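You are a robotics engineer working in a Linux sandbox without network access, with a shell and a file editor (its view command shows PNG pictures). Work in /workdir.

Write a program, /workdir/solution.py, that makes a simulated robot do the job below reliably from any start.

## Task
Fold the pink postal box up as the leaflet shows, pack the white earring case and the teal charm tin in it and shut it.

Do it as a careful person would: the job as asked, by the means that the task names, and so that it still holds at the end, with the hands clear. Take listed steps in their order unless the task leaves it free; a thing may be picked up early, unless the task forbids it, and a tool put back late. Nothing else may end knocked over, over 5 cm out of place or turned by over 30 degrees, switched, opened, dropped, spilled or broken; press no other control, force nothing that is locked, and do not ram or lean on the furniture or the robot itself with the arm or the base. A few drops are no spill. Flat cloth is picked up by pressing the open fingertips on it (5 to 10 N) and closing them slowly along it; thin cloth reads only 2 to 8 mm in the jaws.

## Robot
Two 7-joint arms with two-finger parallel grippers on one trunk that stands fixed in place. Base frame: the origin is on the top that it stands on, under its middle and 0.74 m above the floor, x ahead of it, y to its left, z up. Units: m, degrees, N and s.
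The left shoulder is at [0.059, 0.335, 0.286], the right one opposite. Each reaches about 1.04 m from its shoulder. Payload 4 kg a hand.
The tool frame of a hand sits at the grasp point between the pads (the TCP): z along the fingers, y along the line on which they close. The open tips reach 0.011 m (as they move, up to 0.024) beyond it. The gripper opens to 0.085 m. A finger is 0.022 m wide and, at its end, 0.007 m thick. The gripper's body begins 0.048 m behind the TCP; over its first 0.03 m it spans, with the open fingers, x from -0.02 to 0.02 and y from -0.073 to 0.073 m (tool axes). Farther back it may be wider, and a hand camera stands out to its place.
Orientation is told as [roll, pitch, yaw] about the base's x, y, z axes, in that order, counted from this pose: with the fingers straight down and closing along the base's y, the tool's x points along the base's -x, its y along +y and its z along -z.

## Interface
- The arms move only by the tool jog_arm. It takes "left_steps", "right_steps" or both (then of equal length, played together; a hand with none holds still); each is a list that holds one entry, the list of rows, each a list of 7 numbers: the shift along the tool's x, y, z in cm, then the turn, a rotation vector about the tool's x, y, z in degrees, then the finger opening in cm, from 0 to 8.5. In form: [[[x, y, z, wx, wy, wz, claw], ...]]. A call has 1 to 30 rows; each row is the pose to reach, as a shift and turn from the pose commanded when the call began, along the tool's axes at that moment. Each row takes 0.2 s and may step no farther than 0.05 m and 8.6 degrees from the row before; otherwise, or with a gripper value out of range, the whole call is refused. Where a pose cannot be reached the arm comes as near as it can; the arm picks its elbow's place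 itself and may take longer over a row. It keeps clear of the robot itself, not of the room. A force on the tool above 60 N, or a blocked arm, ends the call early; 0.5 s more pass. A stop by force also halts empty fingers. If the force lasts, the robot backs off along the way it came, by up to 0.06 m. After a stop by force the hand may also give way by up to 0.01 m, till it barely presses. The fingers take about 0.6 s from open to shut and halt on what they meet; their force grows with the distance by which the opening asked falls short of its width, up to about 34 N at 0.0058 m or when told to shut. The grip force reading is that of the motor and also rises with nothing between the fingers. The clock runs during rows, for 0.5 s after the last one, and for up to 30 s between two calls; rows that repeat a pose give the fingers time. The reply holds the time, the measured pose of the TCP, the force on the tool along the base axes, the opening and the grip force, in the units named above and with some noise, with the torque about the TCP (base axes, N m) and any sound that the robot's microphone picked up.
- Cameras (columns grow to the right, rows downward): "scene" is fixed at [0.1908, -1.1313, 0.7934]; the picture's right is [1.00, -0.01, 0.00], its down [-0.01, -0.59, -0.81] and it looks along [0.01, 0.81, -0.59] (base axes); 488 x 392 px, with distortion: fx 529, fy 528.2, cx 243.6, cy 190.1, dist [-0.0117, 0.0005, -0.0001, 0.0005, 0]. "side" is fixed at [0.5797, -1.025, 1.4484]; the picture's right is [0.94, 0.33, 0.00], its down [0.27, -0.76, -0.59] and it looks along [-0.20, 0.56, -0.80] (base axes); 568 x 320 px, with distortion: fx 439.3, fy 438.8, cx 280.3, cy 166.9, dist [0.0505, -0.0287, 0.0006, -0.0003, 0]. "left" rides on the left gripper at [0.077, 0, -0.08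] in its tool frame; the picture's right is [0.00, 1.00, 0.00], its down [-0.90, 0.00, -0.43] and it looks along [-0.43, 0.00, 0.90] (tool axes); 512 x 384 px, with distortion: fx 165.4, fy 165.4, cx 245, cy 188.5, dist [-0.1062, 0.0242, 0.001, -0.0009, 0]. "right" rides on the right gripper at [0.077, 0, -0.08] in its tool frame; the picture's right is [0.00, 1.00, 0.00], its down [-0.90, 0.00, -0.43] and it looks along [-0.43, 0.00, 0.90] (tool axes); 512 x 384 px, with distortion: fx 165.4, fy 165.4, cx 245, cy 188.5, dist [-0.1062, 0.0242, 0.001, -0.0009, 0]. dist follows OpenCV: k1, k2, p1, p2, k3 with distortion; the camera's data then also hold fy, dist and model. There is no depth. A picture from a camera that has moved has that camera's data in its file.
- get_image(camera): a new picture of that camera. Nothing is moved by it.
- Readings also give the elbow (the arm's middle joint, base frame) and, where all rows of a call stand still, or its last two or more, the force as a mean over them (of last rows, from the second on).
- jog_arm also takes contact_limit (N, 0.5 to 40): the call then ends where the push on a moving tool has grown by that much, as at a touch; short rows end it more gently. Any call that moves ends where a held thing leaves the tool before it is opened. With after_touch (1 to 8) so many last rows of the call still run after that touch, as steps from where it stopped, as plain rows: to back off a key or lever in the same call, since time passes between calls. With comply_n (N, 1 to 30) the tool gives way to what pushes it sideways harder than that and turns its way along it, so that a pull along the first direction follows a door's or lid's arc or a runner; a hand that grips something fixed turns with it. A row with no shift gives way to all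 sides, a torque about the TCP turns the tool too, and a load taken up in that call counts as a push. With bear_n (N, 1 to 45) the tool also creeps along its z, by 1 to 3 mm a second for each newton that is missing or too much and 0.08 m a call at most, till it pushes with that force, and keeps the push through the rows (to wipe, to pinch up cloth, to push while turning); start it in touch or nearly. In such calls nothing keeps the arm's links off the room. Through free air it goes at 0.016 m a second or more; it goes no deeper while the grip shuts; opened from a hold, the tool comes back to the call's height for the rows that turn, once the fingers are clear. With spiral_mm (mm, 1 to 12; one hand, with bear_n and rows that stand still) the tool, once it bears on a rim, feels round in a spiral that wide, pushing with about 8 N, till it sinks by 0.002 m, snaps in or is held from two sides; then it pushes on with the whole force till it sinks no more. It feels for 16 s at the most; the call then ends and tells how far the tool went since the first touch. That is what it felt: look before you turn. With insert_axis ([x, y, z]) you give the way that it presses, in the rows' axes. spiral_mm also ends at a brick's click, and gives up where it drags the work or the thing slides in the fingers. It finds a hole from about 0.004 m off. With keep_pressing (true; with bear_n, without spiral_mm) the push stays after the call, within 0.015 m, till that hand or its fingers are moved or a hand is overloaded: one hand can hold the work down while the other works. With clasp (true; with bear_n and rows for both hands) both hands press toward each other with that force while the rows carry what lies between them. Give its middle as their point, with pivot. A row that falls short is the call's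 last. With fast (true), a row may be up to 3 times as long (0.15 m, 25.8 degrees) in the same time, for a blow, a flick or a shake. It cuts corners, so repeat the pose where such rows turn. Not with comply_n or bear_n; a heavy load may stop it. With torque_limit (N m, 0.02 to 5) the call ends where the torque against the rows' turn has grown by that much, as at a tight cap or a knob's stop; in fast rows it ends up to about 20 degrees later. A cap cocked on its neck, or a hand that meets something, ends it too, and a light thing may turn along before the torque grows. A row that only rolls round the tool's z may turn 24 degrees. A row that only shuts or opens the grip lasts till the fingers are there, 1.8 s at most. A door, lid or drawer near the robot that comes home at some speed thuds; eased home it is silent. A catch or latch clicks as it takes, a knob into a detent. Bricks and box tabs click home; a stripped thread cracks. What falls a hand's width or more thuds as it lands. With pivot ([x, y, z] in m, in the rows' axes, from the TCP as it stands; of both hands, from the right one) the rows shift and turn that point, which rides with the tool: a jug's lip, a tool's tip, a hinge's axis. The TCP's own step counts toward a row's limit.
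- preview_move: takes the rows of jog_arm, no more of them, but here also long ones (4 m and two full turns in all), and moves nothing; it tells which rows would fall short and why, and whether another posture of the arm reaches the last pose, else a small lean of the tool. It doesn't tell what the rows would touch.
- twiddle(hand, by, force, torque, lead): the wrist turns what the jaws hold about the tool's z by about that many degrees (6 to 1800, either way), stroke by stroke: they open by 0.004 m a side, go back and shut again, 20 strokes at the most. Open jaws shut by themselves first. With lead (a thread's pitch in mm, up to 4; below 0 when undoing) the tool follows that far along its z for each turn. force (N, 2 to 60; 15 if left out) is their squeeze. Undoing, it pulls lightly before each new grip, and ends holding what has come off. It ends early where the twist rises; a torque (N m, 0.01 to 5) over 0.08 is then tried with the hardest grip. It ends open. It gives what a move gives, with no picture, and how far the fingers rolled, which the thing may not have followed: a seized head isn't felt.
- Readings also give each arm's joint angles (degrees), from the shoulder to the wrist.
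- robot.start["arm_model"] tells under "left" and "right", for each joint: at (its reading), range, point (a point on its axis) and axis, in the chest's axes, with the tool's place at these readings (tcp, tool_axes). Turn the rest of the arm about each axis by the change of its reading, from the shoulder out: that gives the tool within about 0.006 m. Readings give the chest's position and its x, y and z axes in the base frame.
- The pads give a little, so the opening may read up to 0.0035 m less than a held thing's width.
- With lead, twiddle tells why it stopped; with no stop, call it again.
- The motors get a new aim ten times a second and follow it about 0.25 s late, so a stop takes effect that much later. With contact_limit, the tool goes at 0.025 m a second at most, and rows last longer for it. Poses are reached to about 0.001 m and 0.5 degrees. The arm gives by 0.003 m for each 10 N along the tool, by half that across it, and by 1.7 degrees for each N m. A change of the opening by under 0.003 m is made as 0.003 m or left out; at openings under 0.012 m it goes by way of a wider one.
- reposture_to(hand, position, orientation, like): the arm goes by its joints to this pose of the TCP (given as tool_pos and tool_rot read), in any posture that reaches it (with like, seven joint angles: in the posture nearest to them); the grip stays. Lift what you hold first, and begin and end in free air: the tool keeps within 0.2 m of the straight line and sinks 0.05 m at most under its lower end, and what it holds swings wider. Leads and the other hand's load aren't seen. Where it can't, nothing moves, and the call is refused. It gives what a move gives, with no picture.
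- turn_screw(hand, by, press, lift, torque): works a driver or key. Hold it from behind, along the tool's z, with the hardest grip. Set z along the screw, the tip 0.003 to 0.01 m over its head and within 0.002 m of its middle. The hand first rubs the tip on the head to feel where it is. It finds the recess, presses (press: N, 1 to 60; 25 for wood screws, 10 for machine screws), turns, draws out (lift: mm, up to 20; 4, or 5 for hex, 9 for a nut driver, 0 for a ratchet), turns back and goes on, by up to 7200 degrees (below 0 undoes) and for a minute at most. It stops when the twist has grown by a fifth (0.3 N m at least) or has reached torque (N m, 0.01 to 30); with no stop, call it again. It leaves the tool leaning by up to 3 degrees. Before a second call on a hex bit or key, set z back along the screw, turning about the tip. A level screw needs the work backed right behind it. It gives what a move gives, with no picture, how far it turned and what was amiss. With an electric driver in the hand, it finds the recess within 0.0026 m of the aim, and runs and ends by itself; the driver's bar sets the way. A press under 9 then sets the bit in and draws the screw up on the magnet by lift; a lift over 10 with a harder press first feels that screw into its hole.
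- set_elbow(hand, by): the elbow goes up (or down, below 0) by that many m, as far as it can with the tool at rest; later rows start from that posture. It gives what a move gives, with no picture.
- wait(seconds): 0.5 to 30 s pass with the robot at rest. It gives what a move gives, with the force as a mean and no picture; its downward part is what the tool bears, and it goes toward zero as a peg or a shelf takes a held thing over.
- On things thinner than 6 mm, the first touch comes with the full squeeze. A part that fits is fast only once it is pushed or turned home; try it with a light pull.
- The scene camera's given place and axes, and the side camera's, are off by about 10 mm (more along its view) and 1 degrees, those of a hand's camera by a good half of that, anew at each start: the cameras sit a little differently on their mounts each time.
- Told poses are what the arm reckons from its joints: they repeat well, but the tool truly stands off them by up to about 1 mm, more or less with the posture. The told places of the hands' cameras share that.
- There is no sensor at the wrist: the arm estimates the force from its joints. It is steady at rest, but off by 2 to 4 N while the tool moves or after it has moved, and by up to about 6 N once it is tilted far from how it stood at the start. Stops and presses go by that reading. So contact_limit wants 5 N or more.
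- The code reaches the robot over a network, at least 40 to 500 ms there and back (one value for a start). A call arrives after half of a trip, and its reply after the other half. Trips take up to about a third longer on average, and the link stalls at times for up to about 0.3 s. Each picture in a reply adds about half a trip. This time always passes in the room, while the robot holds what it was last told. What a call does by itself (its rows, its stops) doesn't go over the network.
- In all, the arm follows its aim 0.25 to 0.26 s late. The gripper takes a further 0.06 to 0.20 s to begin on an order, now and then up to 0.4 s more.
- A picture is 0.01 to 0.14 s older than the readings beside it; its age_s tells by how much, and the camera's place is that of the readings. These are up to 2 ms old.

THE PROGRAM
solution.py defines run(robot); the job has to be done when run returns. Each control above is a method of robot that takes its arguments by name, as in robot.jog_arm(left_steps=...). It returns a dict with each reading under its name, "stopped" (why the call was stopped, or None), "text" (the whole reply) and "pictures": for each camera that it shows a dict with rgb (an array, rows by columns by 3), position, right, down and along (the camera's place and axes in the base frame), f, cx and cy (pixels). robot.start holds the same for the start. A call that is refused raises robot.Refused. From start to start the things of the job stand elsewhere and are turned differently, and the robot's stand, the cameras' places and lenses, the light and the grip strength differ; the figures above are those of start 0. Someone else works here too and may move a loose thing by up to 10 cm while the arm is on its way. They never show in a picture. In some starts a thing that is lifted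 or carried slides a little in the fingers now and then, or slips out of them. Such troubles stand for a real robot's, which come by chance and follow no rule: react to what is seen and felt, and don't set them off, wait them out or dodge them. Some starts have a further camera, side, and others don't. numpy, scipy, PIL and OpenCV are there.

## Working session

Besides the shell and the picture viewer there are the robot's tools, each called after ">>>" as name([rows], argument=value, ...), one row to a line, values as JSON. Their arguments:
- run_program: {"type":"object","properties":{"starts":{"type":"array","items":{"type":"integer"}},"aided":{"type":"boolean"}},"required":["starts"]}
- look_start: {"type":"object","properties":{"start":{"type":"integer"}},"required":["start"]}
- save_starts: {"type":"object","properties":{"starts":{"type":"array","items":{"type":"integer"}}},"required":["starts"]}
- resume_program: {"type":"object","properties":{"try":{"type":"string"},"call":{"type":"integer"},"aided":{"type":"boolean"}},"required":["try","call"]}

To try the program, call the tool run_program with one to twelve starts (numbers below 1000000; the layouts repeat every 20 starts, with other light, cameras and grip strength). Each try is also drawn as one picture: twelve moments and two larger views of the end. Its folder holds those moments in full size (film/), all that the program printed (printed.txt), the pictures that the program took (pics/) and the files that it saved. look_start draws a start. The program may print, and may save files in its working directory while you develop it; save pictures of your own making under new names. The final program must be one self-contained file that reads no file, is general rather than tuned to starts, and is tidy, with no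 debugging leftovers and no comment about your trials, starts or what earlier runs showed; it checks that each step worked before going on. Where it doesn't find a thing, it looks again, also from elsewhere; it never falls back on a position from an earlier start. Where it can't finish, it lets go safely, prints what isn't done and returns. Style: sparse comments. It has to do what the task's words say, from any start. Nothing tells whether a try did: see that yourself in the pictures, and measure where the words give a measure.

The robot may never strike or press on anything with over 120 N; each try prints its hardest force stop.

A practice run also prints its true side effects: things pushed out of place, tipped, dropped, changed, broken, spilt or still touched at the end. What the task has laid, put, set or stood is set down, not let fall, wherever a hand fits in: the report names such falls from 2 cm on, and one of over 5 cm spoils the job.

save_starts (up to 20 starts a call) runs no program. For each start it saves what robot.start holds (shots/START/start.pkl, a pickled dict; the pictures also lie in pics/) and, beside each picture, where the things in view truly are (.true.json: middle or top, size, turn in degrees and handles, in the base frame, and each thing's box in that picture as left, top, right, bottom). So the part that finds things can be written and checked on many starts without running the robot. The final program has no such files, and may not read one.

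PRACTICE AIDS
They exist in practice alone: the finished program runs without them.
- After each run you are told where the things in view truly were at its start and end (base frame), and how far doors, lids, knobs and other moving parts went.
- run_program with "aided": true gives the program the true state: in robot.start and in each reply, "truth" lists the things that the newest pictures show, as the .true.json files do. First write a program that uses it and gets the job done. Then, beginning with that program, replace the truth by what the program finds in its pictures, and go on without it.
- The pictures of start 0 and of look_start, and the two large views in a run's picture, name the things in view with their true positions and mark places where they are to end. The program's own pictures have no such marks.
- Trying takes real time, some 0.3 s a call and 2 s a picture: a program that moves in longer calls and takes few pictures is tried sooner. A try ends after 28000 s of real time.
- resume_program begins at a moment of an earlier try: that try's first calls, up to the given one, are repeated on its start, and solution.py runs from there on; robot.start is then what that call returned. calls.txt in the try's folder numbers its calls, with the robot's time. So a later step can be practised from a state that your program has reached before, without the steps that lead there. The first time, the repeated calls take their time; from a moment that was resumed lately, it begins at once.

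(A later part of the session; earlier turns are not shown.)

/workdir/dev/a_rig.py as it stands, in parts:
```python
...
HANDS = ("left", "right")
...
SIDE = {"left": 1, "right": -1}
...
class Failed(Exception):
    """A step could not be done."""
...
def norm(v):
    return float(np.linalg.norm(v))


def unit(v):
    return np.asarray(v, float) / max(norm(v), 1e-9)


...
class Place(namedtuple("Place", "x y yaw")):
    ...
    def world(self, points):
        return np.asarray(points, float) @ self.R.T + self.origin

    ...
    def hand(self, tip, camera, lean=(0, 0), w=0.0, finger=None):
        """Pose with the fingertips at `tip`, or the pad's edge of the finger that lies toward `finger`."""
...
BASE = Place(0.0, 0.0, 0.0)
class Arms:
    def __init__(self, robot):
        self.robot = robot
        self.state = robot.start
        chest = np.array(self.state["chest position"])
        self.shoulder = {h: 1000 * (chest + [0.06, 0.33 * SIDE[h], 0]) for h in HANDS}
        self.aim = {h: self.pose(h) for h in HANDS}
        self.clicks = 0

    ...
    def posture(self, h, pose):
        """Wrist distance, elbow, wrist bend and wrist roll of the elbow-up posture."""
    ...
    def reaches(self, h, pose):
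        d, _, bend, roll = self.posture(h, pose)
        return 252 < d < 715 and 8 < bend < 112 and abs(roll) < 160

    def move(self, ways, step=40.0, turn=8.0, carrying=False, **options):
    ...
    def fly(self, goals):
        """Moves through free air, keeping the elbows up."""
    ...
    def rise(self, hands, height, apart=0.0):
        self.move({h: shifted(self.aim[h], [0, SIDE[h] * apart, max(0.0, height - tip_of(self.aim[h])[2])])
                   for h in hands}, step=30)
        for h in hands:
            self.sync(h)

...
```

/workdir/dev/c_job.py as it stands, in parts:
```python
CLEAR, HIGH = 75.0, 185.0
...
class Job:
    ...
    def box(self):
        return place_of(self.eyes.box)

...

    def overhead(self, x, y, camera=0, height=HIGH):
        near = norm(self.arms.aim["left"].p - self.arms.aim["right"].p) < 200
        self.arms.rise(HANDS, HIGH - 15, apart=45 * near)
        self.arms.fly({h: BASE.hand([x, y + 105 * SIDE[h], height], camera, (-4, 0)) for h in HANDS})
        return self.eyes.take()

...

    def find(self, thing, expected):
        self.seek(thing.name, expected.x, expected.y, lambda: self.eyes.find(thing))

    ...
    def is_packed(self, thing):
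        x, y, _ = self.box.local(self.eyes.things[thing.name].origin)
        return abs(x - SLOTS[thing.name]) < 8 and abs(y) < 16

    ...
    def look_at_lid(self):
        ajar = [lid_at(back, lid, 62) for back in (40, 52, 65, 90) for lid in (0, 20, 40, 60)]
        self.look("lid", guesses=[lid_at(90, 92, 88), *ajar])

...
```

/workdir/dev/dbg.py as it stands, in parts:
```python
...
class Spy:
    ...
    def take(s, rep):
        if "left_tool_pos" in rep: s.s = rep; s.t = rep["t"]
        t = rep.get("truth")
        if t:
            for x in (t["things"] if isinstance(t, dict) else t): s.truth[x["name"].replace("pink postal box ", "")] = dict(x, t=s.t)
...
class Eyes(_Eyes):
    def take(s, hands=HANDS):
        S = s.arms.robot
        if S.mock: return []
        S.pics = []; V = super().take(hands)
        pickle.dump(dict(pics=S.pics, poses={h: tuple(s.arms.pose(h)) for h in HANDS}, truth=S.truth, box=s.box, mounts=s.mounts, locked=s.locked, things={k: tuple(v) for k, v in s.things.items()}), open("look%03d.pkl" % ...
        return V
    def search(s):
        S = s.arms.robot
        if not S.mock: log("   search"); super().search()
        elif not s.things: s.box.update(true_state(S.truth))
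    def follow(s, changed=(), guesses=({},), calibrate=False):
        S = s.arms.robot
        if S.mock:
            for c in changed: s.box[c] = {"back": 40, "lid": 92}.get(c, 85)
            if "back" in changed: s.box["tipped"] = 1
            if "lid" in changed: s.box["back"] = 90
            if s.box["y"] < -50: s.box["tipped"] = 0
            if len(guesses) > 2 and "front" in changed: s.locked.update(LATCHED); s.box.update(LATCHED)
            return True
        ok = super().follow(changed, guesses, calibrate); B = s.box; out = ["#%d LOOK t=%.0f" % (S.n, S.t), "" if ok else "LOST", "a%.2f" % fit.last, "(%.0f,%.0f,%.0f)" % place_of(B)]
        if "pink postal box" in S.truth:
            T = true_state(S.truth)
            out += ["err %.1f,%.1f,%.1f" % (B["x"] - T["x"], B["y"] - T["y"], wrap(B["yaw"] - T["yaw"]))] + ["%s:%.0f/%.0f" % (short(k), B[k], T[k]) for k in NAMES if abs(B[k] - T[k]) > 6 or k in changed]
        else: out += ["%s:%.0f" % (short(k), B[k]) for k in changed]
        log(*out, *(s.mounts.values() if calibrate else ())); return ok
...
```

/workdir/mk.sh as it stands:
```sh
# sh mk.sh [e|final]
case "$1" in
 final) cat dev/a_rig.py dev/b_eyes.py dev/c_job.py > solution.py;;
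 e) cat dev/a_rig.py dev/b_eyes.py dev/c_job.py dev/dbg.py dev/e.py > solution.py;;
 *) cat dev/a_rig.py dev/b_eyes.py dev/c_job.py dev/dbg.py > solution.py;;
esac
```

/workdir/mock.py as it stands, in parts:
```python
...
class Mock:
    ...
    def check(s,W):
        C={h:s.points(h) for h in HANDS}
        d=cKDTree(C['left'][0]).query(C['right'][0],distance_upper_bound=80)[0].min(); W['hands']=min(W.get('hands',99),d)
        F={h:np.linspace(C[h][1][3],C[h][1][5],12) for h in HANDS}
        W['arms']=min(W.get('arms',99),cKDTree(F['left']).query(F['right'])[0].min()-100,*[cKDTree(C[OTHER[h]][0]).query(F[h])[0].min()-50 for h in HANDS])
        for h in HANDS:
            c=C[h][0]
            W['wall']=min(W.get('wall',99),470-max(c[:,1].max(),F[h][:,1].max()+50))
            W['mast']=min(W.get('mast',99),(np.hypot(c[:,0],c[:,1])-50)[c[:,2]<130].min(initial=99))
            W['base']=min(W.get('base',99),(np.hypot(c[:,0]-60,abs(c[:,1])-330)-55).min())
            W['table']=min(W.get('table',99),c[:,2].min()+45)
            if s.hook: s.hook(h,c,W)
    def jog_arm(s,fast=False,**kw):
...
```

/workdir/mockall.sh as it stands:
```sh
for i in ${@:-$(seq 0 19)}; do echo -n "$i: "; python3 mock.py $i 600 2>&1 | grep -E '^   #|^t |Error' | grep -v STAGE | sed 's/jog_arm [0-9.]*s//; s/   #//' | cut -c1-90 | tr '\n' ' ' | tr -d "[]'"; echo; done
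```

View /workdir/v/m.png

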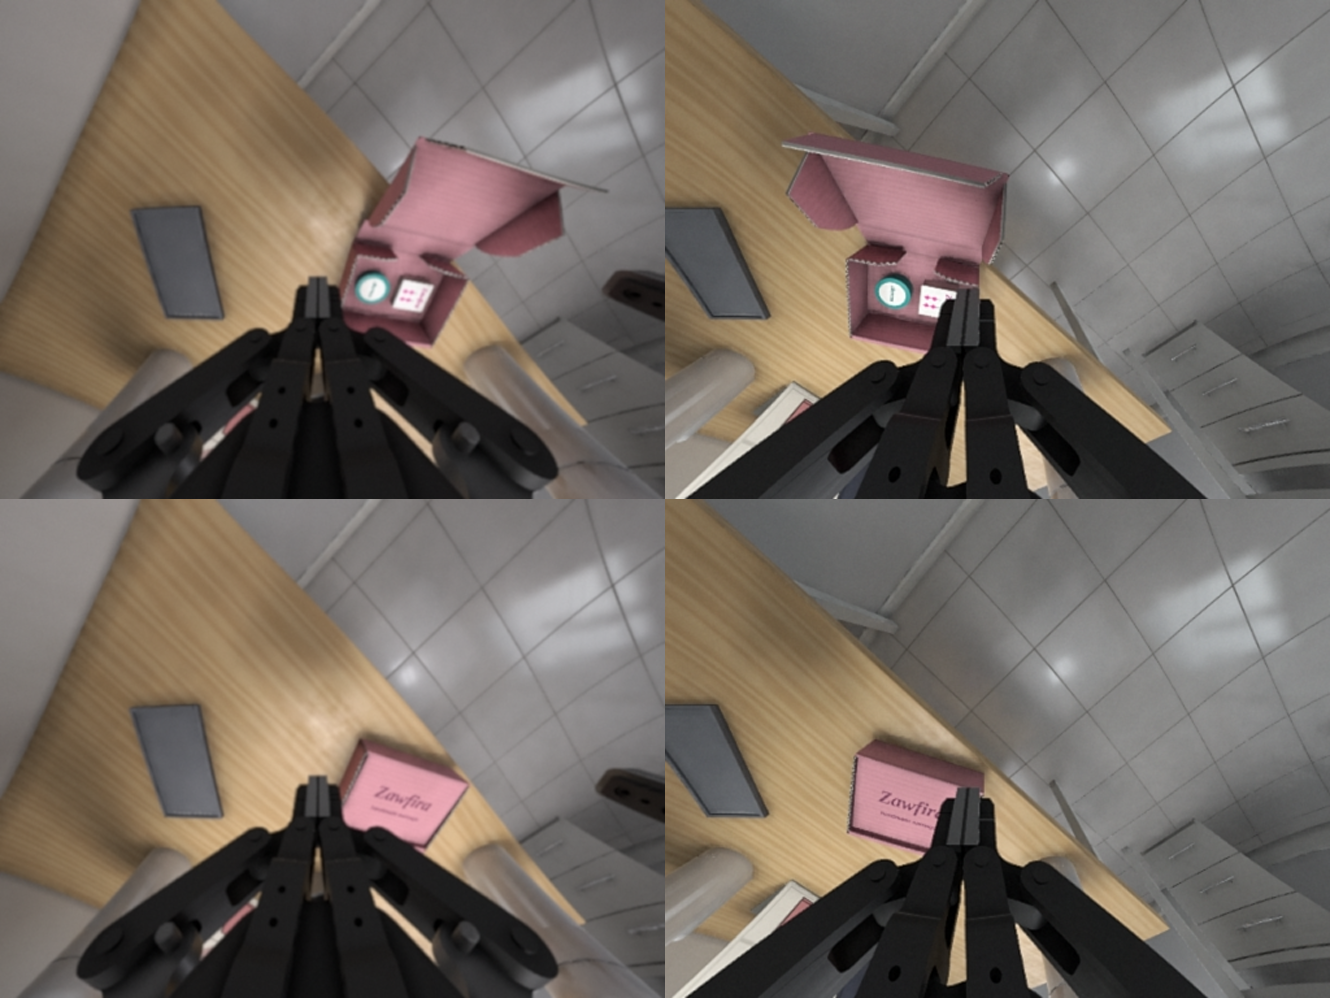

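```bash
cd /workdir && python3 - <<'E'
s=open('dev/c_job.py').read()
a=s.index('    def overhead('); b=s.index('    def find(self, thing, expected)')
s=s[:a]+'''    def overhead(self, x, y, camera=None, height=HIGH):
        """Takes pictures with both cameras facing each other, or both on the `camera` side of their hands."""
        def pose(k):
            if camera is None:
                return BASE.hand([x, y + 130 * k, height], -90 * k, (0, 18 * k))
            return BASE.hand([x, y + 110 * k, height], camera, (4, 0))

        near = norm(self.arms.aim["left"].p - self.arms.aim["right"].p) < 200
        self.arms.rise(HANDS, HIGH - 15, apart=45 * near)
        self.arms.fly({h: pose(SIDE[h]) for h in HANDS})
        return self.eyes.take()

    def survey(self):
        """Finds the flat blank and calibrates the hand cameras on it."""
        for height in (HIGH, HIGH + 50, HIGH + 100):
            views = self.overhead(280, 0, 0, height)
            self.eyes.search()
            for y, camera in ((20, -85), (0, None), (-20, 85)):
                views += self.overhead(280, y, camera, height)
            self.eyes.views = views
            if self.eyes.follow(calibrate=True):
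                return
        raise Failed("the blank was not found")

    def seek(self, name, x, y, seen):
        x, y = np.clip(x, 250, 450), np.clip(y, -110, 145)
        for spot in ((x, y), (x + 20, y, 0), (300, 100, 35, HIGH + 70), (330, -70, -35, HIGH + 70)):
            with suppress(Stopped):
                self.overhead(*spot)
                if seen():
                    return
        raise Failed(f"the {name} was not found")

    def look(self, *changed, guesses=({},)):
        x, y, _ = self.box.world([0, 20, 0])
        self.seek("box", max(x, 275), y, lambda: self.eyes.follow(changed, guesses))

'''+s[b:]
s=s.replace('''for lid in (0, 20, 40, 60)]
        self.look("lid", guesses''','''for lid in (0, 15, 30, 45, 60, 75)]
        self.look(guesses''')
s=s.replace("SLOTS[thing.name]) < 8","SLOTS[thing.name]) < 11")
open('dev/c_job.py','w').write(s)
E
sh mk.sh; time sh mockall.sh 0 3 5 6 12 13 15 16
```

```text
0: 109 overhead+9 wall=-119 111 overhead+9 wall=-119 112 approach+3 wall=-119 114 approach+3 wall=-64 128 overhead+8 wall=-11 129 overhead+9 wall=-119 131 overhead+9 wall=-119 132 approach+3 wall=-116 143 overhead+9 left hand out of reach row 0   -2.   11.  -25.  116. -175.  -53.  168.; 145 approach+3 wall=-100 153 overhead+8 left hand out of reach row 1   19.   20.  -26.  119. -175.  -43.  134.; 154 overhead+9 left hand out of reach row 0    0.   13.  -41.  119. -175.  -50.  152.; 156 approach+3 wall=-121 164 overhead+8 left hand out of reach row 1   29.   11.  -37.  135. -175.  -25.  112.; 165 overhead+9 left hand out of reach row 0    3.   -2.  -48.  131. -175.  -39.  155.; 167 approach+3 wall=-118 180 overhead+9 left hand out of reach row 0  171.   -9.  150.  118. -175.  -53.  171.; 182 approach+3 wall=-100 184 begin+4 left hand out of reach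 row 0  175.  -41.  134.  119. -136.  -34.  108.;  185 begin+5 left hand out of reach row 1  175.  -47.  135.  120. -124.  -32.   98.;  186 fold_up+10 left hand out of reach row 1  175.  -50.  130.  120. -118.  -36.   92.; 187 fold_up+11 wall=-10 188 fold_up+12 wall=-26 190 fold_up+14 wall=-30 191 fold_up+17 wall=-36 192 overhead+8 wall=-92 193 overhead+9 wall=-124 195 approach+3 wall=-122 197 begin+4 left hand out of reach row 0  175.  -39.  134.  127. -135.  -20.  102.;  198 begin+5 left hand out of reach row 0  175.  -43.  139.  128. -120.  -15.   89.;  205 overhead+8 wall=-50 206 overhead+9 wall=-116 208 approach+3 wall=-122 210 approach+3 left hand out of reach row 6  175.  -27.  137.  128. -175.  -20.   -5.; 215 begin+4 left hand out of reach row 0  175.  -38.  138.  128. -143.  -13.   22.;  216 begin+5 left hand out of reach row 0  175.  -41.  147.  130. -135.   -6.   15.;  224 overhead+8 wall=-61 225 overhead+9 wall=-100 227 overhead+9 wall=-121 229 approach+3 wall=-118 239 overhead+9 left hand out of reach row 0  172.  -10.  149.  117. -175.  -53.  168.; 242 overhead+8 wall=1 243 overhead+8 wall=1 244 overhead+9 wall=-252 246 overhead+8 wall=-251 247 overhead+9 wall=-234 249 overhead+9 wall=-198 251 approach+3 wall=-199 254 put_in+23 left hand out of reach row 1  175.  -35.  157.  136. -162.  -28.  145.;  257 put_in+27 left hand out of reach row 0  175.  -28.  139.  132. -161.  -41.  144.;  259 put_in+27 left hand out of reach row 0  175.  -70.   97.   99. -117.  -94.  150.;  261 put_in+27 left hand out of reach row 0  175.  -69.   97.  100. -117.  -93.  150.;  263 put_in+27 left hand out of reach row 0  175.  -69.   97.  100. -117.  -93.  150.;  265 put_in+27 left hand out of reach row 0  175.  -69.   97.  100. -117.  -93.  150.;  267 put_in+27 left hand out of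 reach row 0  175.  -69.   97.  100. -117.  -93.  150.;   PRINT Interrupted: a hand could not get to its place 271 overhead+9 wall=7 273 overhead+8 wall=1 274 overhead+9 wall=-252 276 overhead+8 wall=-251 277 overhead+9 wall=-234 279 overhead+9 wall=-198 281 approach+3 wall=-199 284 put_in+23 left hand out of reach row 1  175.  -35.  157.  136. -162.  -28.  145.;  287 put_in+27 left hand out of reach row 0  175.  -28.  139.  132. -161.  -41.  144.;  289 put_in+27 left hand out of reach row 0  175.  -70.   97.   99. -117.  -94.  150.;  291 put_in+27 left hand out of reach row 0  175.  -69.   97.  100. -117.  -93.  150.;  293 put_in+27 left hand out of reach row 0  175.  -69.   97.  100. -117.  -93.  150.;  295 put_in+27 left hand out of reach row 0  175.  -69.   97.  100. -117.  -93.  150.;  297 put_in+27 left hand out of reach row 0  175.  -69.   97.  100. -117.  -93.  150.;   PRINT Interrupted: a hand could not get to its place 301 overhead+9 wall=7 303 overhead+8 wall=1 304 overhead+9 wall=-252 306 overhead+8 wall=-251 307 overhead+9 wall=-234 309 overhead+9 wall=-198 311 approach+3 wall=-199 314 put_in+23 left hand out of reach row 1  175.  -35.  157.  136. -162.  -28.  145.;  317 put_in+27 left hand out of reach row 0  175.  -28.  139.  132. -161.  -41.  144.;  319 put_in+27 left hand out of reach row 0  175.  -70.   97.   99. -117.  -94.  150.;  321 put_in+27 left hand out of reach row 0  175.  -69.   97.  100. -117.  -93.  150.;  323 put_in+27 left hand out of reach row 0  175.  -69.   97.  100. -117.  -93.  150.;  325 put_in+27 left hand out of reach row 0  175.  -69.   97.  100. -117.  -93.  150.;  327 put_in+27 left hand out of reach row 0  175.  -69.   97.  100. -117.  -93.  150.;   PRINT Interrupted: a hand could not get to its place 331 overhead+9 wall=7 333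 overhead+8 wall=1 334 overhead+9 wall=-252 336 overhead+8 wall=-251 337 overhead+9 wall=-234 339 overhead+9 wall=-198 341 approach+3 wall=-199 344 put_in+23 left hand out of reach row 1  175.  -35.  157.  136. -162.  -28.  145.;  347 put_in+27 left hand out of reach row 0  175.  -28.  139.  132. -161.  -41.  144.;  349 put_in+27 left hand out of reach row 0  175.  -70.   97.   99. -117.  -94.  150.;  351 put_in+27 left hand out of reach row 0  175.  -69.   97.  100. -117.  -93.  150.;  353 put_in+27 left hand out of reach row 0  175.  -69.   97.  100. -117.  -93.  150.;  355 put_in+27 left hand out of reach row 0  175.  -69.   97.  100. -117.  -93.  150.;  357 put_in+27 left hand out of reach row 0  175.  -69.   97.  100. -117.  -93.  150.;   PRINT Interrupted: a hand could not get to its place 361 overhead+9 wall=7 363 overhead+8 wall=1 364 overhead+9 wall=-252 366 overhead+8 wall=-251 367 overhead+9 wall=-234 369 overhead+9 wall=-198 371 approach+3 wall=-199 374 put_in+23 left hand out of reach row 1  175.  -35.  157.  136. -162.  -28.  145.;  377 put_in+27 left hand out of reach row 0  175.  -28.  139.  132. -161.  -41.  144.;  379 put_in+27 left hand out of reach row 0  175.  -70.   97.   99. -117.  -94.  150.;  381 put_in+27 left hand out of reach row 0  175.  -69.   97.  100. -117.  -93.  150.;  383 put_in+27 left hand out of reach row 0  175.  -69.   97.  100. -117.  -93.  150.;  385 put_in+27 left hand out of reach row 0  175.  -69.   97.  100. -117.  -93.  150.;  387 put_in+27 left hand out of reach row 0  175.  -69.   97.  100. -117.  -93.  150.;   PRINT Interrupted: a hand could not get to its place 391 overhead+9 wall=7 393 overhead+8 wall=1 394 overhead+9 wall=-252 396 overhead+8 wall=-251 397 overhead+9 wall=-234 399 overhead+9 wall=-198 401 approach+3 wall=-199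 404 put_in+23 left hand out of reach row 1  175.  -35.  157.  136. -162.  -28.  145.;  407 put_in+27 left hand out of reach row 0  175.  -28.  139.  132. -161.  -41.  144.;  409 put_in+27 left hand out of reach row 0  175.  -70.   97.   99. -117.  -94.  150.;  411 put_in+27 left hand out of reach row 0  175.  -69.   97.  100. -117.  -93.  150.;  413 put_in+27 left hand out of reach row 0  175.  -69.   97.  100. -117.  -93.  150.;  415 put_in+27 left hand out of reach row 0  175.  -69.   97.  100. -117.  -93.  150.;  417 put_in+27 left hand out of reach row 0  175.  -69.   97.  100. -117.  -93.  150.;   PRINT Interrupted: a hand could not get to its place 421 overhead+9 wall=7 423 overhead+8 wall=1 424 overhead+9 wall=-252 426 overhead+8 wall=-251 427 overhead+9 wall=-234 429 overhead+9 wall=-198 431 approach+3 wall=-199 434 put_in+23 left hand out of reach row 1  175.  -35.  157.  136. -162.  -28.  145.;  437 put_in+27 left hand out of reach row 0  175.  -28.  139.  132. -161.  -41.  144.;  439 put_in+27 left hand out of reach row 0  175.  -70.   97.   99. -117.  -94.  150.;  441 put_in+27 left hand out of reach row 0  175.  -69.   97.  100. -117.  -93.  150.;  443 put_in+27 left hand out of reach row 0  175.  -69.   97.  100. -117.  -93.  150.;  445 put_in+27 left hand out of reach row 0  175.  -69.   97.  100. -117.  -93.  150.;  447 put_in+27 left hand out of reach row 0  175.  -69.   97.  100. -117.  -93.  150.;   PRINT Interrupted: a hand could not get to its place 451 overhead+9 wall=7 453 overhead+8 wall=1 454 overhead+9 wall=-252 456 overhead+8 wall=-251 457 overhead+9 wall=-234 459 overhead+9 wall=-198 461 approach+3 wall=-199 464 put_in+23 left hand out of reach row 1  175.  -35.  157.  136. -162.  -28.  145.;  467 put_in+27 left hand out of reach row 0  175.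  -28.  139.  132. -161.  -41.  144.;  469 put_in+27 left hand out of reach row 0  175.  -70.   97.   99. -117.  -94.  150.;  471 put_in+27 left hand out of reach row 0  175.  -69.   97.  100. -117.  -93.  150.;  473 put_in+27 left hand out of reach row 0  175.  -69.   97.  100. -117.  -93.  150.;  475 put_in+27 left hand out of reach row 0  175.  -69.   97.  100. -117.  -93.  150.;  477 put_in+27 left hand out of reach row 0  175.  -69.   97.  100. -117.  -93.  150.;   PRINT Interrupted: a hand could not get to its place 481 overhead+9 wall=7 483 overhead+8 wall=1 484 overhead+9 wall=-252 486 overhead+8 wall=-251 487 overhead+9 wall=-234 489 overhead+9 wall=-198 491 approach+3 wall=-199 494 put_in+23 left hand out of reach row 1  175.  -35.  157.  136. -162.  -28.  145.;  497 put_in+27 left hand out of reach row 0  175.  -28.  139.  132. -161.  -41.  144.;  499 put_in+27 left hand out of reach row 0  175.  -70.   97.   99. -117.  -94.  150.;  501 put_in+27 left hand out of reach row 0  175.  -69.   97.  100. -117.  -93.  150.;  503 put_in+27 left hand out of reach row 0  175.  -69.   97.  100. -117.  -93.  150.;  505 put_in+27 left hand out of reach row 0  175.  -69.   97.  100. -117.  -93.  150.;  507 put_in+27 left hand out of reach row 0  175.  -69.   97.  100. -117.  -93.  150.;   PRINT Interrupted: a hand could not get to its place 511 overhead+9 wall=7 513 overhead+8 wall=1 514 overhead+9 wall=-252 516 overhead+8 wall=-251 517 overhead+9 wall=-234 519 overhead+9 wall=-198 521 approach+3 wall=-199 524 put_in+23 left hand out of reach row 1  175.  -35.  157.  136. -162.  -28.  145.;  527 put_in+27 left hand out of reach row 0  175.  -28.  139.  132. -161.  -41.  144.;  529 put_in+27 left hand out of reach row 0  175.  -70.   97.   99. -117.  -94.  150.;  531 put_in+27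 left hand out of reach row 0  175.  -69.   97.  100. -117.  -93.  150.;  533 put_in+27 left hand out of reach row 0  175.  -69.   97.  100. -117.  -93.  150.;  535 put_in+27 left hand out of reach row 0  175.  -69.   97.  100. -117.  -93.  150.;  537 put_in+27 left hand out of reach row 0  175.  -69.   97.  100. -117.  -93.  150.;   PRINT Interrupted: a hand could not get to its place 541 overhead+9 wall=7 543 overhead+8 wall=1 544 overhead+9 wall=-252 546 overhead+8 wall=-251 547 overhead+9 wall=-234 549 overhead+9 wall=-198 551  wall=-196  PRINT Gave up, as it did not work in 10 attempts. Not done: pack the case and the tin; sh t 950.4000000000301 
3: 57 overhead+9 wall=-44  PRINT Gave up, as it did not work in 4 attempts. Not done: shut the lid; put the tray bac t 623.9000000000033 
5: 132 overhead+8 wall=-12 133 overhead+9 wall=-120 135 overhead+9 wall=-119 136 approach+3 wall=-116 148 overhead+9 left hand out of reach row 0   -2.   11.  -25.  116. -175.  -53.  168.; 151 approach+3 wall=-100 159 overhead+8 left hand out of reach row 1   19.   20.  -26.  119. -175.  -43.  133.; 160 overhead+9 left hand out of reach row 0    0.   13.  -41.  119. -175.  -50.  151.; 162 approach+3 wall=-121 170 overhead+8 left hand out of reach row 1   29.   11.  -37.  135. -175.  -25.  112.; 171 overhead+9 left hand out of reach row 0    3.   -2.  -48.  131. -175.  -39.  155.; 173 approach+3 wall=-118 186 overhead+9 left hand out of reach row 0  171.   -9.  150.  118. -175.  -53.  171.; 188 approach+3 wall=-100 190 begin+4 left hand out of reach row 0  175.  -41.  134.  119. -136.  -34.  108.;  191 begin+5 left hand out of reach row 1  175.  -47.  135.  120. -124.  -32.   98.;  192 fold_up+10 left hand out of reach row 1  175.  -50.  130.  120. -118.  -36.   92.; 193 fold_up+11 wall=-10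 194 fold_up+12 wall=-26 196 fold_up+14 wall=-30 197 fold_up+17 wall=-36 198 overhead+8 wall=-92 199 overhead+9 wall=-124 201 approach+3 wall=-122 203 begin+4 left hand out of reach row 0  175.  -39.  134.  127. -135.  -20.  102.;  204 begin+5 left hand out of reach row 0  175.  -43.  139.  128. -120.  -15.   89.;  211 overhead+8 wall=-50 212 overhead+9 wall=-116 214 approach+3 wall=-122 216 approach+3 left hand out of reach row 6  175.  -27.  137.  129. -175.  -20.   -5.; 220 begin+4 left hand out of reach row 0  175.  -38.  138.  128. -143.  -13.   22.;  221 begin+5 left hand out of reach row 0  175.  -41.  147.  130. -135.   -5.   15.;  229 overhead+8 wall=-61 230 overhead+9 wall=-100 232 overhead+9 wall=-121 234 approach+3 wall=-118 244 overhead+9 left hand out of reach row 0  172.  -10.  149.  117. -175.  -53.  168.; 247 overhead+8 wall=1 248 overhead+8 wall=1 249 overhead+9 wall=-252 251 overhead+8 wall=-251 252 overhead+9 wall=-234 254 overhead+9 wall=-198 256 approach+3 wall=-200 259 put_in+23 left hand out of reach row 1  175.  -35.  157.  136. -162.  -28.  145.;  262 put_in+27 left hand out of reach row 0  175.  -28.  139.  132. -161.  -41.  144.;  264 put_in+27 left hand out of reach row 0  175.  -70.   97.   99. -117.  -94.  150.;  266 put_in+27 left hand out of reach row 0  175.  -69.   97.  100. -117.  -93.  150.;  268 put_in+27 left hand out of reach row 0  175.  -69.   97.  100. -117.  -93.  150.;  270 put_in+27 left hand out of reach row 0  175.  -69.   97.  100. -117.  -93.  150.;  272 put_in+27 left hand out of reach row 0  175.  -69.   97.  100. -117.  -93.  150.;   PRINT Interrupted: a hand could not get to its place 276 overhead+9 wall=7 278 overhead+8 wall=1 279 overhead+9 wall=-252 281 overhead+8 wall=-251 282 overhead+9 wall=-234 284 overhead+9 wall=-198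 286 approach+3 wall=-200 289 put_in+23 left hand out of reach row 1  175.  -35.  157.  136. -162.  -28.  145.;  292 put_in+27 left hand out of reach row 0  175.  -28.  139.  132. -161.  -41.  144.;  294 put_in+27 left hand out of reach row 0  175.  -70.   97.   99. -117.  -94.  150.;  296 put_in+27 left hand out of reach row 0  175.  -69.   97.  100. -117.  -93.  150.;  298 put_in+27 left hand out of reach row 0  175.  -69.   97.  100. -117.  -93.  150.;  300 put_in+27 left hand out of reach row 0  175.  -69.   97.  100. -117.  -93.  150.;  302 put_in+27 left hand out of reach row 0  175.  -69.   97.  100. -117.  -93.  150.;   PRINT Interrupted: a hand could not get to its place 306 overhead+9 wall=7 308 overhead+8 wall=1 309 overhead+9 wall=-252 311 overhead+8 wall=-251 312 overhead+9 wall=-234 314 overhead+9 wall=-198 316 approach+3 wall=-200 319 put_in+23 left hand out of reach row 1  175.  -35.  157.  136. -162.  -28.  145.;  322 put_in+27 left hand out of reach row 0  175.  -28.  139.  132. -161.  -41.  144.;  324 put_in+27 left hand out of reach row 0  175.  -70.   97.   99. -117.  -94.  150.;  326 put_in+27 left hand out of reach row 0  175.  -69.   97.  100. -117.  -93.  150.;  328 put_in+27 left hand out of reach row 0  175.  -69.   97.  100. -117.  -93.  150.;  330 put_in+27 left hand out of reach row 0  175.  -69.   97.  100. -117.  -93.  150.;  332 put_in+27 left hand out of reach row 0  175.  -69.   97.  100. -117.  -93.  150.;   PRINT Interrupted: a hand could not get to its place 336 overhead+9 wall=7 338 overhead+8 wall=1 339 overhead+9 wall=-252 341 overhead+8 wall=-251 342 overhead+9 wall=-234 344 overhead+9 wall=-198 346 approach+3 wall=-200 349 put_in+23 left hand out of reach row 1  175.  -35.  157.  136. -162.  -28.  145.;  352 put_in+27 left hand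 out of reach row 0  175.  -28.  139.  132. -161.  -41.  144.;  354 put_in+27 left hand out of reach row 0  175.  -70.   97.   99. -117.  -94.  150.;  356 put_in+27 left hand out of reach row 0  175.  -69.   97.  100. -117.  -93.  150.;  358 put_in+27 left hand out of reach row 0  175.  -69.   97.  100. -117.  -93.  150.;  360 put_in+27 left hand out of reach row 0  175.  -69.   97.  100. -117.  -93.  150.;  362 put_in+27 left hand out of reach row 0  175.  -69.   97.  100. -117.  -93.  150.;   PRINT Interrupted: a hand could not get to its place 366 overhead+9 wall=7 368 overhead+8 wall=1 369 overhead+9 wall=-252 371 overhead+8 wall=-251 372 overhead+9 wall=-234 374 overhead+9 wall=-198 376 approach+3 wall=-200 379 put_in+23 left hand out of reach row 1  175.  -35.  157.  136. -162.  -28.  145.;  382 put_in+27 left hand out of reach row 0  175.  -28.  139.  132. -161.  -41.  144.;  384 put_in+27 left hand out of reach row 0  175.  -70.   97.   99. -117.  -94.  150.;  386 put_in+27 left hand out of reach row 0  175.  -69.   97.  100. -117.  -93.  150.;  388 put_in+27 left hand out of reach row 0  175.  -69.   97.  100. -117.  -93.  150.;  390 put_in+27 left hand out of reach row 0  175.  -69.   97.  100. -117.  -93.  150.;  392 put_in+27 left hand out of reach row 0  175.  -69.   97.  100. -117.  -93.  150.;   PRINT Interrupted: a hand could not get to its place 396 overhead+9 wall=7 398 overhead+8 wall=1 399 overhead+9 wall=-252 401 overhead+8 wall=-251 402 overhead+9 wall=-234 404 overhead+9 wall=-198 406 approach+3 wall=-200 409 put_in+23 left hand out of reach row 1  175.  -35.  157.  136. -162.  -28.  145.;  412 put_in+27 left hand out of reach row 0  175.  -28.  139.  132. -161.  -41.  144.;  414 put_in+27 left hand out of reach row 0  175.  -70.   97.   99. -117.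  -94.  150.;  416 put_in+27 left hand out of reach row 0  175.  -69.   97.  100. -117.  -93.  150.;  418 put_in+27 left hand out of reach row 0  175.  -69.   97.  100. -117.  -93.  150.;  420 put_in+27 left hand out of reach row 0  175.  -69.   97.  100. -117.  -93.  150.;  422 put_in+27 left hand out of reach row 0  175.  -69.   97.  100. -117.  -93.  150.;   PRINT Interrupted: a hand could not get to its place 426 overhead+9 wall=7 428 overhead+8 wall=1 429 overhead+9 wall=-252 431 overhead+8 wall=-251 432 overhead+9 wall=-234 434 overhead+9 wall=-198 436 approach+3 wall=-200 439 put_in+23 left hand out of reach row 1  175.  -35.  157.  136. -162.  -28.  145.;  442 put_in+27 left hand out of reach row 0  175.  -28.  139.  132. -161.  -41.  144.;  444 put_in+27 left hand out of reach row 0  175.  -70.   97.   99. -117.  -94.  150.;  446 put_in+27 left hand out of reach row 0  175.  -69.   97.  100. -117.  -93.  150.;  448 put_in+27 left hand out of reach row 0  175.  -69.   97.  100. -117.  -93.  150.;  450 put_in+27 left hand out of reach row 0  175.  -69.   97.  100. -117.  -93.  150.;  452 put_in+27 left hand out of reach row 0  175.  -69.   97.  100. -117.  -93.  150.;   PRINT Interrupted: a hand could not get to its place 456 overhead+9 wall=7 458 overhead+8 wall=1 459 overhead+9 wall=-252 461 overhead+8 wall=-251 462 overhead+9 wall=-234 464 overhead+9 wall=-198 466 approach+3 wall=-200 469 put_in+23 left hand out of reach row 1  175.  -35.  157.  136. -162.  -28.  145.;  472 put_in+27 left hand out of reach row 0  175.  -28.  139.  132. -161.  -41.  144.;  474 put_in+27 left hand out of reach row 0  175.  -70.   97.   99. -117.  -94.  150.;  476 put_in+27 left hand out of reach row 0  175.  -69.   97.  100. -117.  -93.  150.;  478 put_in+27 left hand out of reach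 row 0  175.  -69.   97.  100. -117.  -93.  150.;  480 put_in+27 left hand out of reach row 0  175.  -69.   97.  100. -117.  -93.  150.;  482 put_in+27 left hand out of reach row 0  175.  -69.   97.  100. -117.  -93.  150.;   PRINT Interrupted: a hand could not get to its place 486 overhead+9 wall=7 488 overhead+8 wall=1 489 overhead+9 wall=-252 491 overhead+8 wall=-251 492 overhead+9 wall=-234 494 overhead+9 wall=-198 496 approach+3 wall=-200 499 put_in+23 left hand out of reach row 1  175.  -35.  157.  136. -162.  -28.  145.;  502 put_in+27 left hand out of reach row 0  175.  -28.  139.  132. -161.  -41.  144.;  504 put_in+27 left hand out of reach row 0  175.  -70.   97.   99. -117.  -94.  150.;  506 put_in+27 left hand out of reach row 0  175.  -69.   97.  100. -117.  -93.  150.;  508 put_in+27 left hand out of reach row 0  175.  -69.   97.  100. -117.  -93.  150.;  510 put_in+27 left hand out of reach row 0  175.  -69.   97.  100. -117.  -93.  150.;  512 put_in+27 left hand out of reach row 0  175.  -69.   97.  100. -117.  -93.  150.;   PRINT Interrupted: a hand could not get to its place 516 overhead+9 wall=7 518 overhead+8 wall=1 519 overhead+9 wall=-252 521 overhead+8 wall=-251 522 overhead+9 wall=-234 524 overhead+9 wall=-198 526 approach+3 wall=-200 529 put_in+23 left hand out of reach row 1  175.  -35.  157.  136. -162.  -28.  145.;  532 put_in+27 left hand out of reach row 0  175.  -28.  139.  132. -161.  -41.  144.;  534 put_in+27 left hand out of reach row 0  175.  -70.   97.   99. -117.  -94.  150.;  536 put_in+27 left hand out of reach row 0  175.  -69.   97.  100. -117.  -93.  150.;  538 put_in+27 left hand out of reach row 0  175.  -69.   97.  100. -117.  -93.  150.;  540 put_in+27 left hand out of reach row 0  175.  -69.   97.  100. -117.  -93.  150.;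  542 put_in+27 left hand out of reach row 0  175.  -69.   97.  100. -117.  -93.  150.;   PRINT Interrupted: a hand could not get to its place 546 overhead+9 wall=7 548 overhead+8 wall=1 549 overhead+9 wall=-252 551 overhead+8 wall=-251 552 overhead+9 wall=-234 554 overhead+9 wall=-198 556  wall=-196  PRINT Gave up, as it did not work in 10 attempts. Not done: pack the case and the tin; sh t 959.5000000000309 
< truncated lines 4-7 >
...head+9 wall=-100 228 overhead+9 wall=-121 230 approach+3 wall=-118 240 overhead+9 left hand out of reach row 0  172.  -10.  149.  117. -175.  -53.  168.; 243 overhead+8 wall=1 244 overhead+8 wall=1 245 overhead+9 wall=-252 247 overhead+8 wall=-251 248 overhead+9 wall=-234 250 overhead+9 wall=-198 252 approach+3 wall=-199 255 put_in+23 left hand out of reach row 1  175.  -35.  157.  136. -162.  -28.  145.;  258 put_in+27 left hand out of reach row 0  175.  -28.  139.  132. -161.  -41.  144.;  260 put_in+27 left hand out of reach row 0  175.  -70.   97.   99. -117.  -94.  150.;  262 put_in+27 left hand out of reach row 0  175.  -69.   97.  100. -117.  -93.  150.;  264 put_in+27 left hand out of reach row 0  175.  -69.   97.  100. -117.  -93.  150.;  266 put_in+27 left hand out of reach row 0  175.  -69.   97.  100. -117.  -93.  150.;  268 put_in+27 left hand out of reach row 0  175.  -69.   97.  100. -117.  -93.  150.;   PRINT Interrupted: a hand could not get to its place 272 overhead+9 wall=7 274 overhead+8 wall=1 275 overhead+9 wall=-252 277 overhead+8 wall=-251 278 overhead+9 wall=-234 280 overhead+9 wall=-198 282 approach+3 wall=-199 285 put_in+23 left hand out of reach row 1  175.  -35.  157.  136. -162.  -28.  145.;  288 put_in+27 left hand out of reach row 0  175.  -28.  139.  132. -161.  -41.  144.;  290 put_in+27 left hand out of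 reach row 0  175.  -70.   97.   99. -117.  -94.  150.;  292 put_in+27 left hand out of reach row 0  175.  -69.   97.  100. -117.  -93.  150.;  294 put_in+27 left hand out of reach row 0  175.  -69.   97.  100. -117.  -93.  150.;  296 put_in+27 left hand out of reach row 0  175.  -69.   97.  100. -117.  -93.  150.;  298 put_in+27 left hand out of reach row 0  175.  -69.   97.  100. -117.  -93.  150.;   PRINT Interrupted: a hand could not get to its place 302 overhead+9 wall=7 304 overhead+8 wall=1 305 overhead+9 wall=-252 307 overhead+8 wall=-251 308 overhead+9 wall=-234 310 overhead+9 wall=-198 312 approach+3 wall=-199 315 put_in+23 left hand out of reach row 1  175.  -35.  157.  136. -162.  -28.  145.;  318 put_in+27 left hand out of reach row 0  175.  -28.  139.  132. -161.  -41.  144.;  320 put_in+27 left hand out of reach row 0  175.  -70.   97.   99. -117.  -94.  150.;  322 put_in+27 left hand out of reach row 0  175.  -69.   97.  100. -117.  -93.  150.;  324 put_in+27 left hand out of reach row 0  175.  -69.   97.  100. -117.  -93.  150.;  326 put_in+27 left hand out of reach row 0  175.  -69.   97.  100. -117.  -93.  150.;  328 put_in+27 left hand out of reach row 0  175.  -69.   97.  100. -117.  -93.  150.;   PRINT Interrupted: a hand could not get to its place 332 overhead+9 wall=7 334 overhead+8 wall=1 335 overhead+9 wall=-252 337 overhead+8 wall=-251 338 overhead+9 wall=-234 340 overhead+9 wall=-198 342 approach+3 wall=-199 345 put_in+23 left hand out of reach row 1  175.  -35.  157.  136. -162.  -28.  145.;  348 put_in+27 left hand out of reach row 0  175.  -28.  139.  132. -161.  -41.  144.;  350 put_in+27 left hand out of reach row 0  175.  -70.   97.   99. -117.  -94.  150.;  352 put_in+27 left hand out of reach row 0  175.  -69.   97.  100. -117.  -93.  150.;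  354 put_in+27 left hand out of reach row 0  175.  -69.   97.  100. -117.  -93.  150.;  356 put_in+27 left hand out of reach row 0  175.  -69.   97.  100. -117.  -93.  150.;  358 put_in+27 left hand out of reach row 0  175.  -69.   97.  100. -117.  -93.  150.;   PRINT Interrupted: a hand could not get to its place 362 overhead+9 wall=7 364 overhead+8 wall=1 365 overhead+9 wall=-252 367 overhead+8 wall=-251 368 overhead+9 wall=-234 370 overhead+9 wall=-198 372 approach+3 wall=-199 375 put_in+23 left hand out of reach row 1  175.  -35.  157.  136. -162.  -28.  145.;  378 put_in+27 left hand out of reach row 0  175.  -28.  139.  132. -161.  -41.  144.;  380 put_in+27 left hand out of reach row 0  175.  -70.   97.   99. -117.  -94.  150.;  382 put_in+27 left hand out of reach row 0  175.  -69.   97.  100. -117.  -93.  150.;  384 put_in+27 left hand out of reach row 0  175.  -69.   97.  100. -117.  -93.  150.;  386 put_in+27 left hand out of reach row 0  175.  -69.   97.  100. -117.  -93.  150.;  388 put_in+27 left hand out of reach row 0  175.  -69.   97.  100. -117.  -93.  150.;   PRINT Interrupted: a hand could not get to its place 392 overhead+9 wall=7 394 overhead+8 wall=1 395 overhead+9 wall=-252 397 overhead+8 wall=-251 398 overhead+9 wall=-234 400 overhead+9 wall=-198 402 approach+3 wall=-199 405 put_in+23 left hand out of reach row 1  175.  -35.  157.  136. -162.  -28.  145.;  408 put_in+27 left hand out of reach row 0  175.  -28.  139.  132. -161.  -41.  144.;  410 put_in+27 left hand out of reach row 0  175.  -70.   97.   99. -117.  -94.  150.;  412 put_in+27 left hand out of reach row 0  175.  -69.   97.  100. -117.  -93.  150.;  414 put_in+27 left hand out of reach row 0  175.  -69.   97.  100. -117.  -93.  150.;  416 put_in+27 left hand out of reach row 0  175.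  -69.   97.  100. -117.  -93.  150.;  418 put_in+27 left hand out of reach row 0  175.  -69.   97.  100. -117.  -93.  150.;   PRINT Interrupted: a hand could not get to its place 422 overhead+9 wall=7 424 overhead+8 wall=1 425 overhead+9 wall=-252 427 overhead+8 wall=-251 428 overhead+9 wall=-234 430 overhead+9 wall=-198 432 approach+3 wall=-199 435 put_in+23 left hand out of reach row 1  175.  -35.  157.  136. -162.  -28.  145.;  438 put_in+27 left hand out of reach row 0  175.  -28.  139.  132. -161.  -41.  144.;  440 put_in+27 left hand out of reach row 0  175.  -70.   97.   99. -117.  -94.  150.;  442 put_in+27 left hand out of reach row 0  175.  -69.   97.  100. -117.  -93.  150.;  444 put_in+27 left hand out of reach row 0  175.  -69.   97.  100. -117.  -93.  150.;  446 put_in+27 left hand out of reach row 0  175.  -69.   97.  100. -117.  -93.  150.;  448 put_in+27 left hand out of reach row 0  175.  -69.   97.  100. -117.  -93.  150.;   PRINT Interrupted: a hand could not get to its place 452 overhead+9 wall=7 454 overhead+8 wall=1 455 overhead+9 wall=-252 457 overhead+8 wall=-251 458 overhead+9 wall=-234 460 overhead+9 wall=-198 462 approach+3 wall=-199 465 put_in+23 left hand out of reach row 1  175.  -35.  157.  136. -162.  -28.  145.;  468 put_in+27 left hand out of reach row 0  175.  -28.  139.  132. -161.  -41.  144.;  470 put_in+27 left hand out of reach row 0  175.  -70.   97.   99. -117.  -94.  150.;  472 put_in+27 left hand out of reach row 0  175.  -69.   97.  100. -117.  -93.  150.;  474 put_in+27 left hand out of reach row 0  175.  -69.   97.  100. -117.  -93.  150.;  476 put_in+27 left hand out of reach row 0  175.  -69.   97.  100. -117.  -93.  150.;  478 put_in+27 left hand out of reach row 0  175.  -69.   97.  100. -117.  -93.  150.;   PRINT Interrupted: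 a hand could not get to its place 482 overhead+9 wall=7 484 overhead+8 wall=1 485 overhead+9 wall=-252 487 overhead+8 wall=-251 488 overhead+9 wall=-234 490 overhead+9 wall=-198 492 approach+3 wall=-199 495 put_in+23 left hand out of reach row 1  175.  -35.  157.  136. -162.  -28.  145.;  498 put_in+27 left hand out of reach row 0  175.  -28.  139.  132. -161.  -41.  144.;  500 put_in+27 left hand out of reach row 0  175.  -70.   97.   99. -117.  -94.  150.;  502 put_in+27 left hand out of reach row 0  175.  -69.   97.  100. -117.  -93.  150.;  504 put_in+27 left hand out of reach row 0  175.  -69.   97.  100. -117.  -93.  150.;  506 put_in+27 left hand out of reach row 0  175.  -69.   97.  100. -117.  -93.  150.;  508 put_in+27 left hand out of reach row 0  175.  -69.   97.  100. -117.  -93.  150.;   PRINT Interrupted: a hand could not get to its place 512 overhead+9 wall=7 514 overhead+8 wall=1 515 overhead+9 wall=-252 517 overhead+8 wall=-251 518 overhead+9 wall=-234 520 overhead+9 wall=-198 522 approach+3 wall=-199 525 put_in+23 left hand out of reach row 1  175.  -35.  157.  136. -162.  -28.  145.;  528 put_in+27 left hand out of reach row 0  175.  -28.  139.  132. -161.  -41.  144.;  530 put_in+27 left hand out of reach row 0  175.  -70.   97.   99. -117.  -94.  150.;  532 put_in+27 left hand out of reach row 0  175.  -69.   97.  100. -117.  -93.  150.;  534 put_in+27 left hand out of reach row 0  175.  -69.   97.  100. -117.  -93.  150.;  536 put_in+27 left hand out of reach row 0  175.  -69.   97.  100. -117.  -93.  150.;  538 put_in+27 left hand out of reach row 0  175.  -69.   97.  100. -117.  -93.  150.;   PRINT Interrupted: a hand could not get to its place 542 overhead+9 wall=7 544 overhead+8 wall=1 545 overhead+9 wall=-252 547 overhead+8 wall=-251 548 overhead+9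 wall=-234 550 overhead+9 wall=-198 552  wall=-196  PRINT Gave up, as it did not work in 10 attempts. Not done: pack the case and the tin; sh t 954.1000000000305 
16:  PRINT Gave up, as it did not work in 4 attempts. Not done: shut the lid; put the tray bac t 641.9000000000055 
real	1m18.932s
user	1m18.790s
sys	0m0.619s
```

```bash
cd /workdir && cat > mockall.sh <<'E'
for i in ${@:-$(seq 0 19)}; do echo -n "$i: "; python3 mock.py $i 600 2>&1 | grep -E '^   #|^t |Error' | grep -v 'PRINT The box is' | head -4 | sed 's/   #//' | cut -c1-70 | tr '\n' ' ' | tr -d "[]'"; echo; done
E
python3 - <<'E'
s=open('dev/a_rig.py').read()
s=s.replace('''        d, _, bend, roll = self.posture(h, pose)
        return 252 < d < 715 and 8 < bend < 112 and abs(roll) < 160
''','''        d, elbow, bend, roll = self.posture(h, pose)
        elbow_ahead = (elbow - self.shoulder[h])[:2] @ unit((pose.p - self.shoulder[h])[:2])
        return 252 < d < 715 and elbow_ahead > 80 and 8 < bend < 112 and abs(roll) < 160
''')
open('dev/a_rig.py','w').write(s)
s=open('dev/c_job.py').read()
s=s.replace('''        def pose(k):
            if camera is None:
                return BASE.hand([x, y + 130 * k, height], -90 * k, (0, 18 * k))
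            return BASE.hand([x, y + 110 * k, height], camera, (4, 0))
''','''        def pose(h):
            facing, outward = (-90 * SIDE[h], 15 * SIDE[h]) if camera is None else (camera, 0)
            poses = [BASE.hand([x, y + 110 * SIDE[h] + outward, HIGH], facing, (lean, outward)) for lean in range(4, 32, 3)]
            return next((pose for pose in poses if self.arms.reaches(h, pose)), poses[-1])
''').replace("pose(SIDE[h]) for h in HANDS","pose(h) for h in HANDS").replace("camera=None, height=HIGH):","camera=None):")
s=s.replace('''        for height in (HIGH, HIGH + 50, HIGH + 100):
            views = self.overhead(280, 0, 0, height)
            self.eyes.search()
            for y, camera in ((20, -85), (0, None), (-20, 85)):
                views += self.overhead(280, y, camera, height)
''','''        for x, y in ((280, 0), (320, -80), (360, 60)):
            views = self.overhead(x + 20, y, 0)
            self.eyes.search()
            for aside, camera in ((20, -85), (0, None), (-20, 85)):
                views += self.overhead(x, y + aside, camera)
''')
s=s.replace("(300, 100, 35, HIGH + 70), (330, -70, -35, HIGH + 70)","(380, 110, 35), (330, -90, -35)")
open('dev/c_job.py','w').write(s)
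s=open('dev/dbg.py').read()
s=s.replace('''            if "lid" in changed: s.box["back"] = 90''','''            if "lid" in guesses[0]: s.box.update(guesses[0])''')
open('dev/dbg.py','w').write(s)
s=open('mock.py').read()
s=s.replace("            if s.hook:","            W['J2']=min(W.get('J2',99),s.q[h][1]+2+99*(s.n<8)); W['J6']=min(W.get('J6',99),s.q[h][5]+2+199*(s.n<8))\n            if s.hook:")
open('mock.py','w').write(s)
E
sh mk.sh; time sh mockall.sh 0 3 5 6
```

```text
0: t 554.8999999999934 
3: 101 overhead+9 wall=-98 103 overhead+9 wall=-97 104 approach+3 wall=-97 106 approach+3 wall=-59 
5: t 576.8999999999972 
6: 1 lay_out+1 wall=-3 112 approach+3 right hand out of reach row 2   31.   71.   10.   30 113 approach+3 right hand out of reach row 0   31.   71.   10.   30 114 approach+3 right hand out of reach row 0   31.   71.    9.   30 
real	0m29.287s
user	0m29.690s
sys	0m0.223s
```

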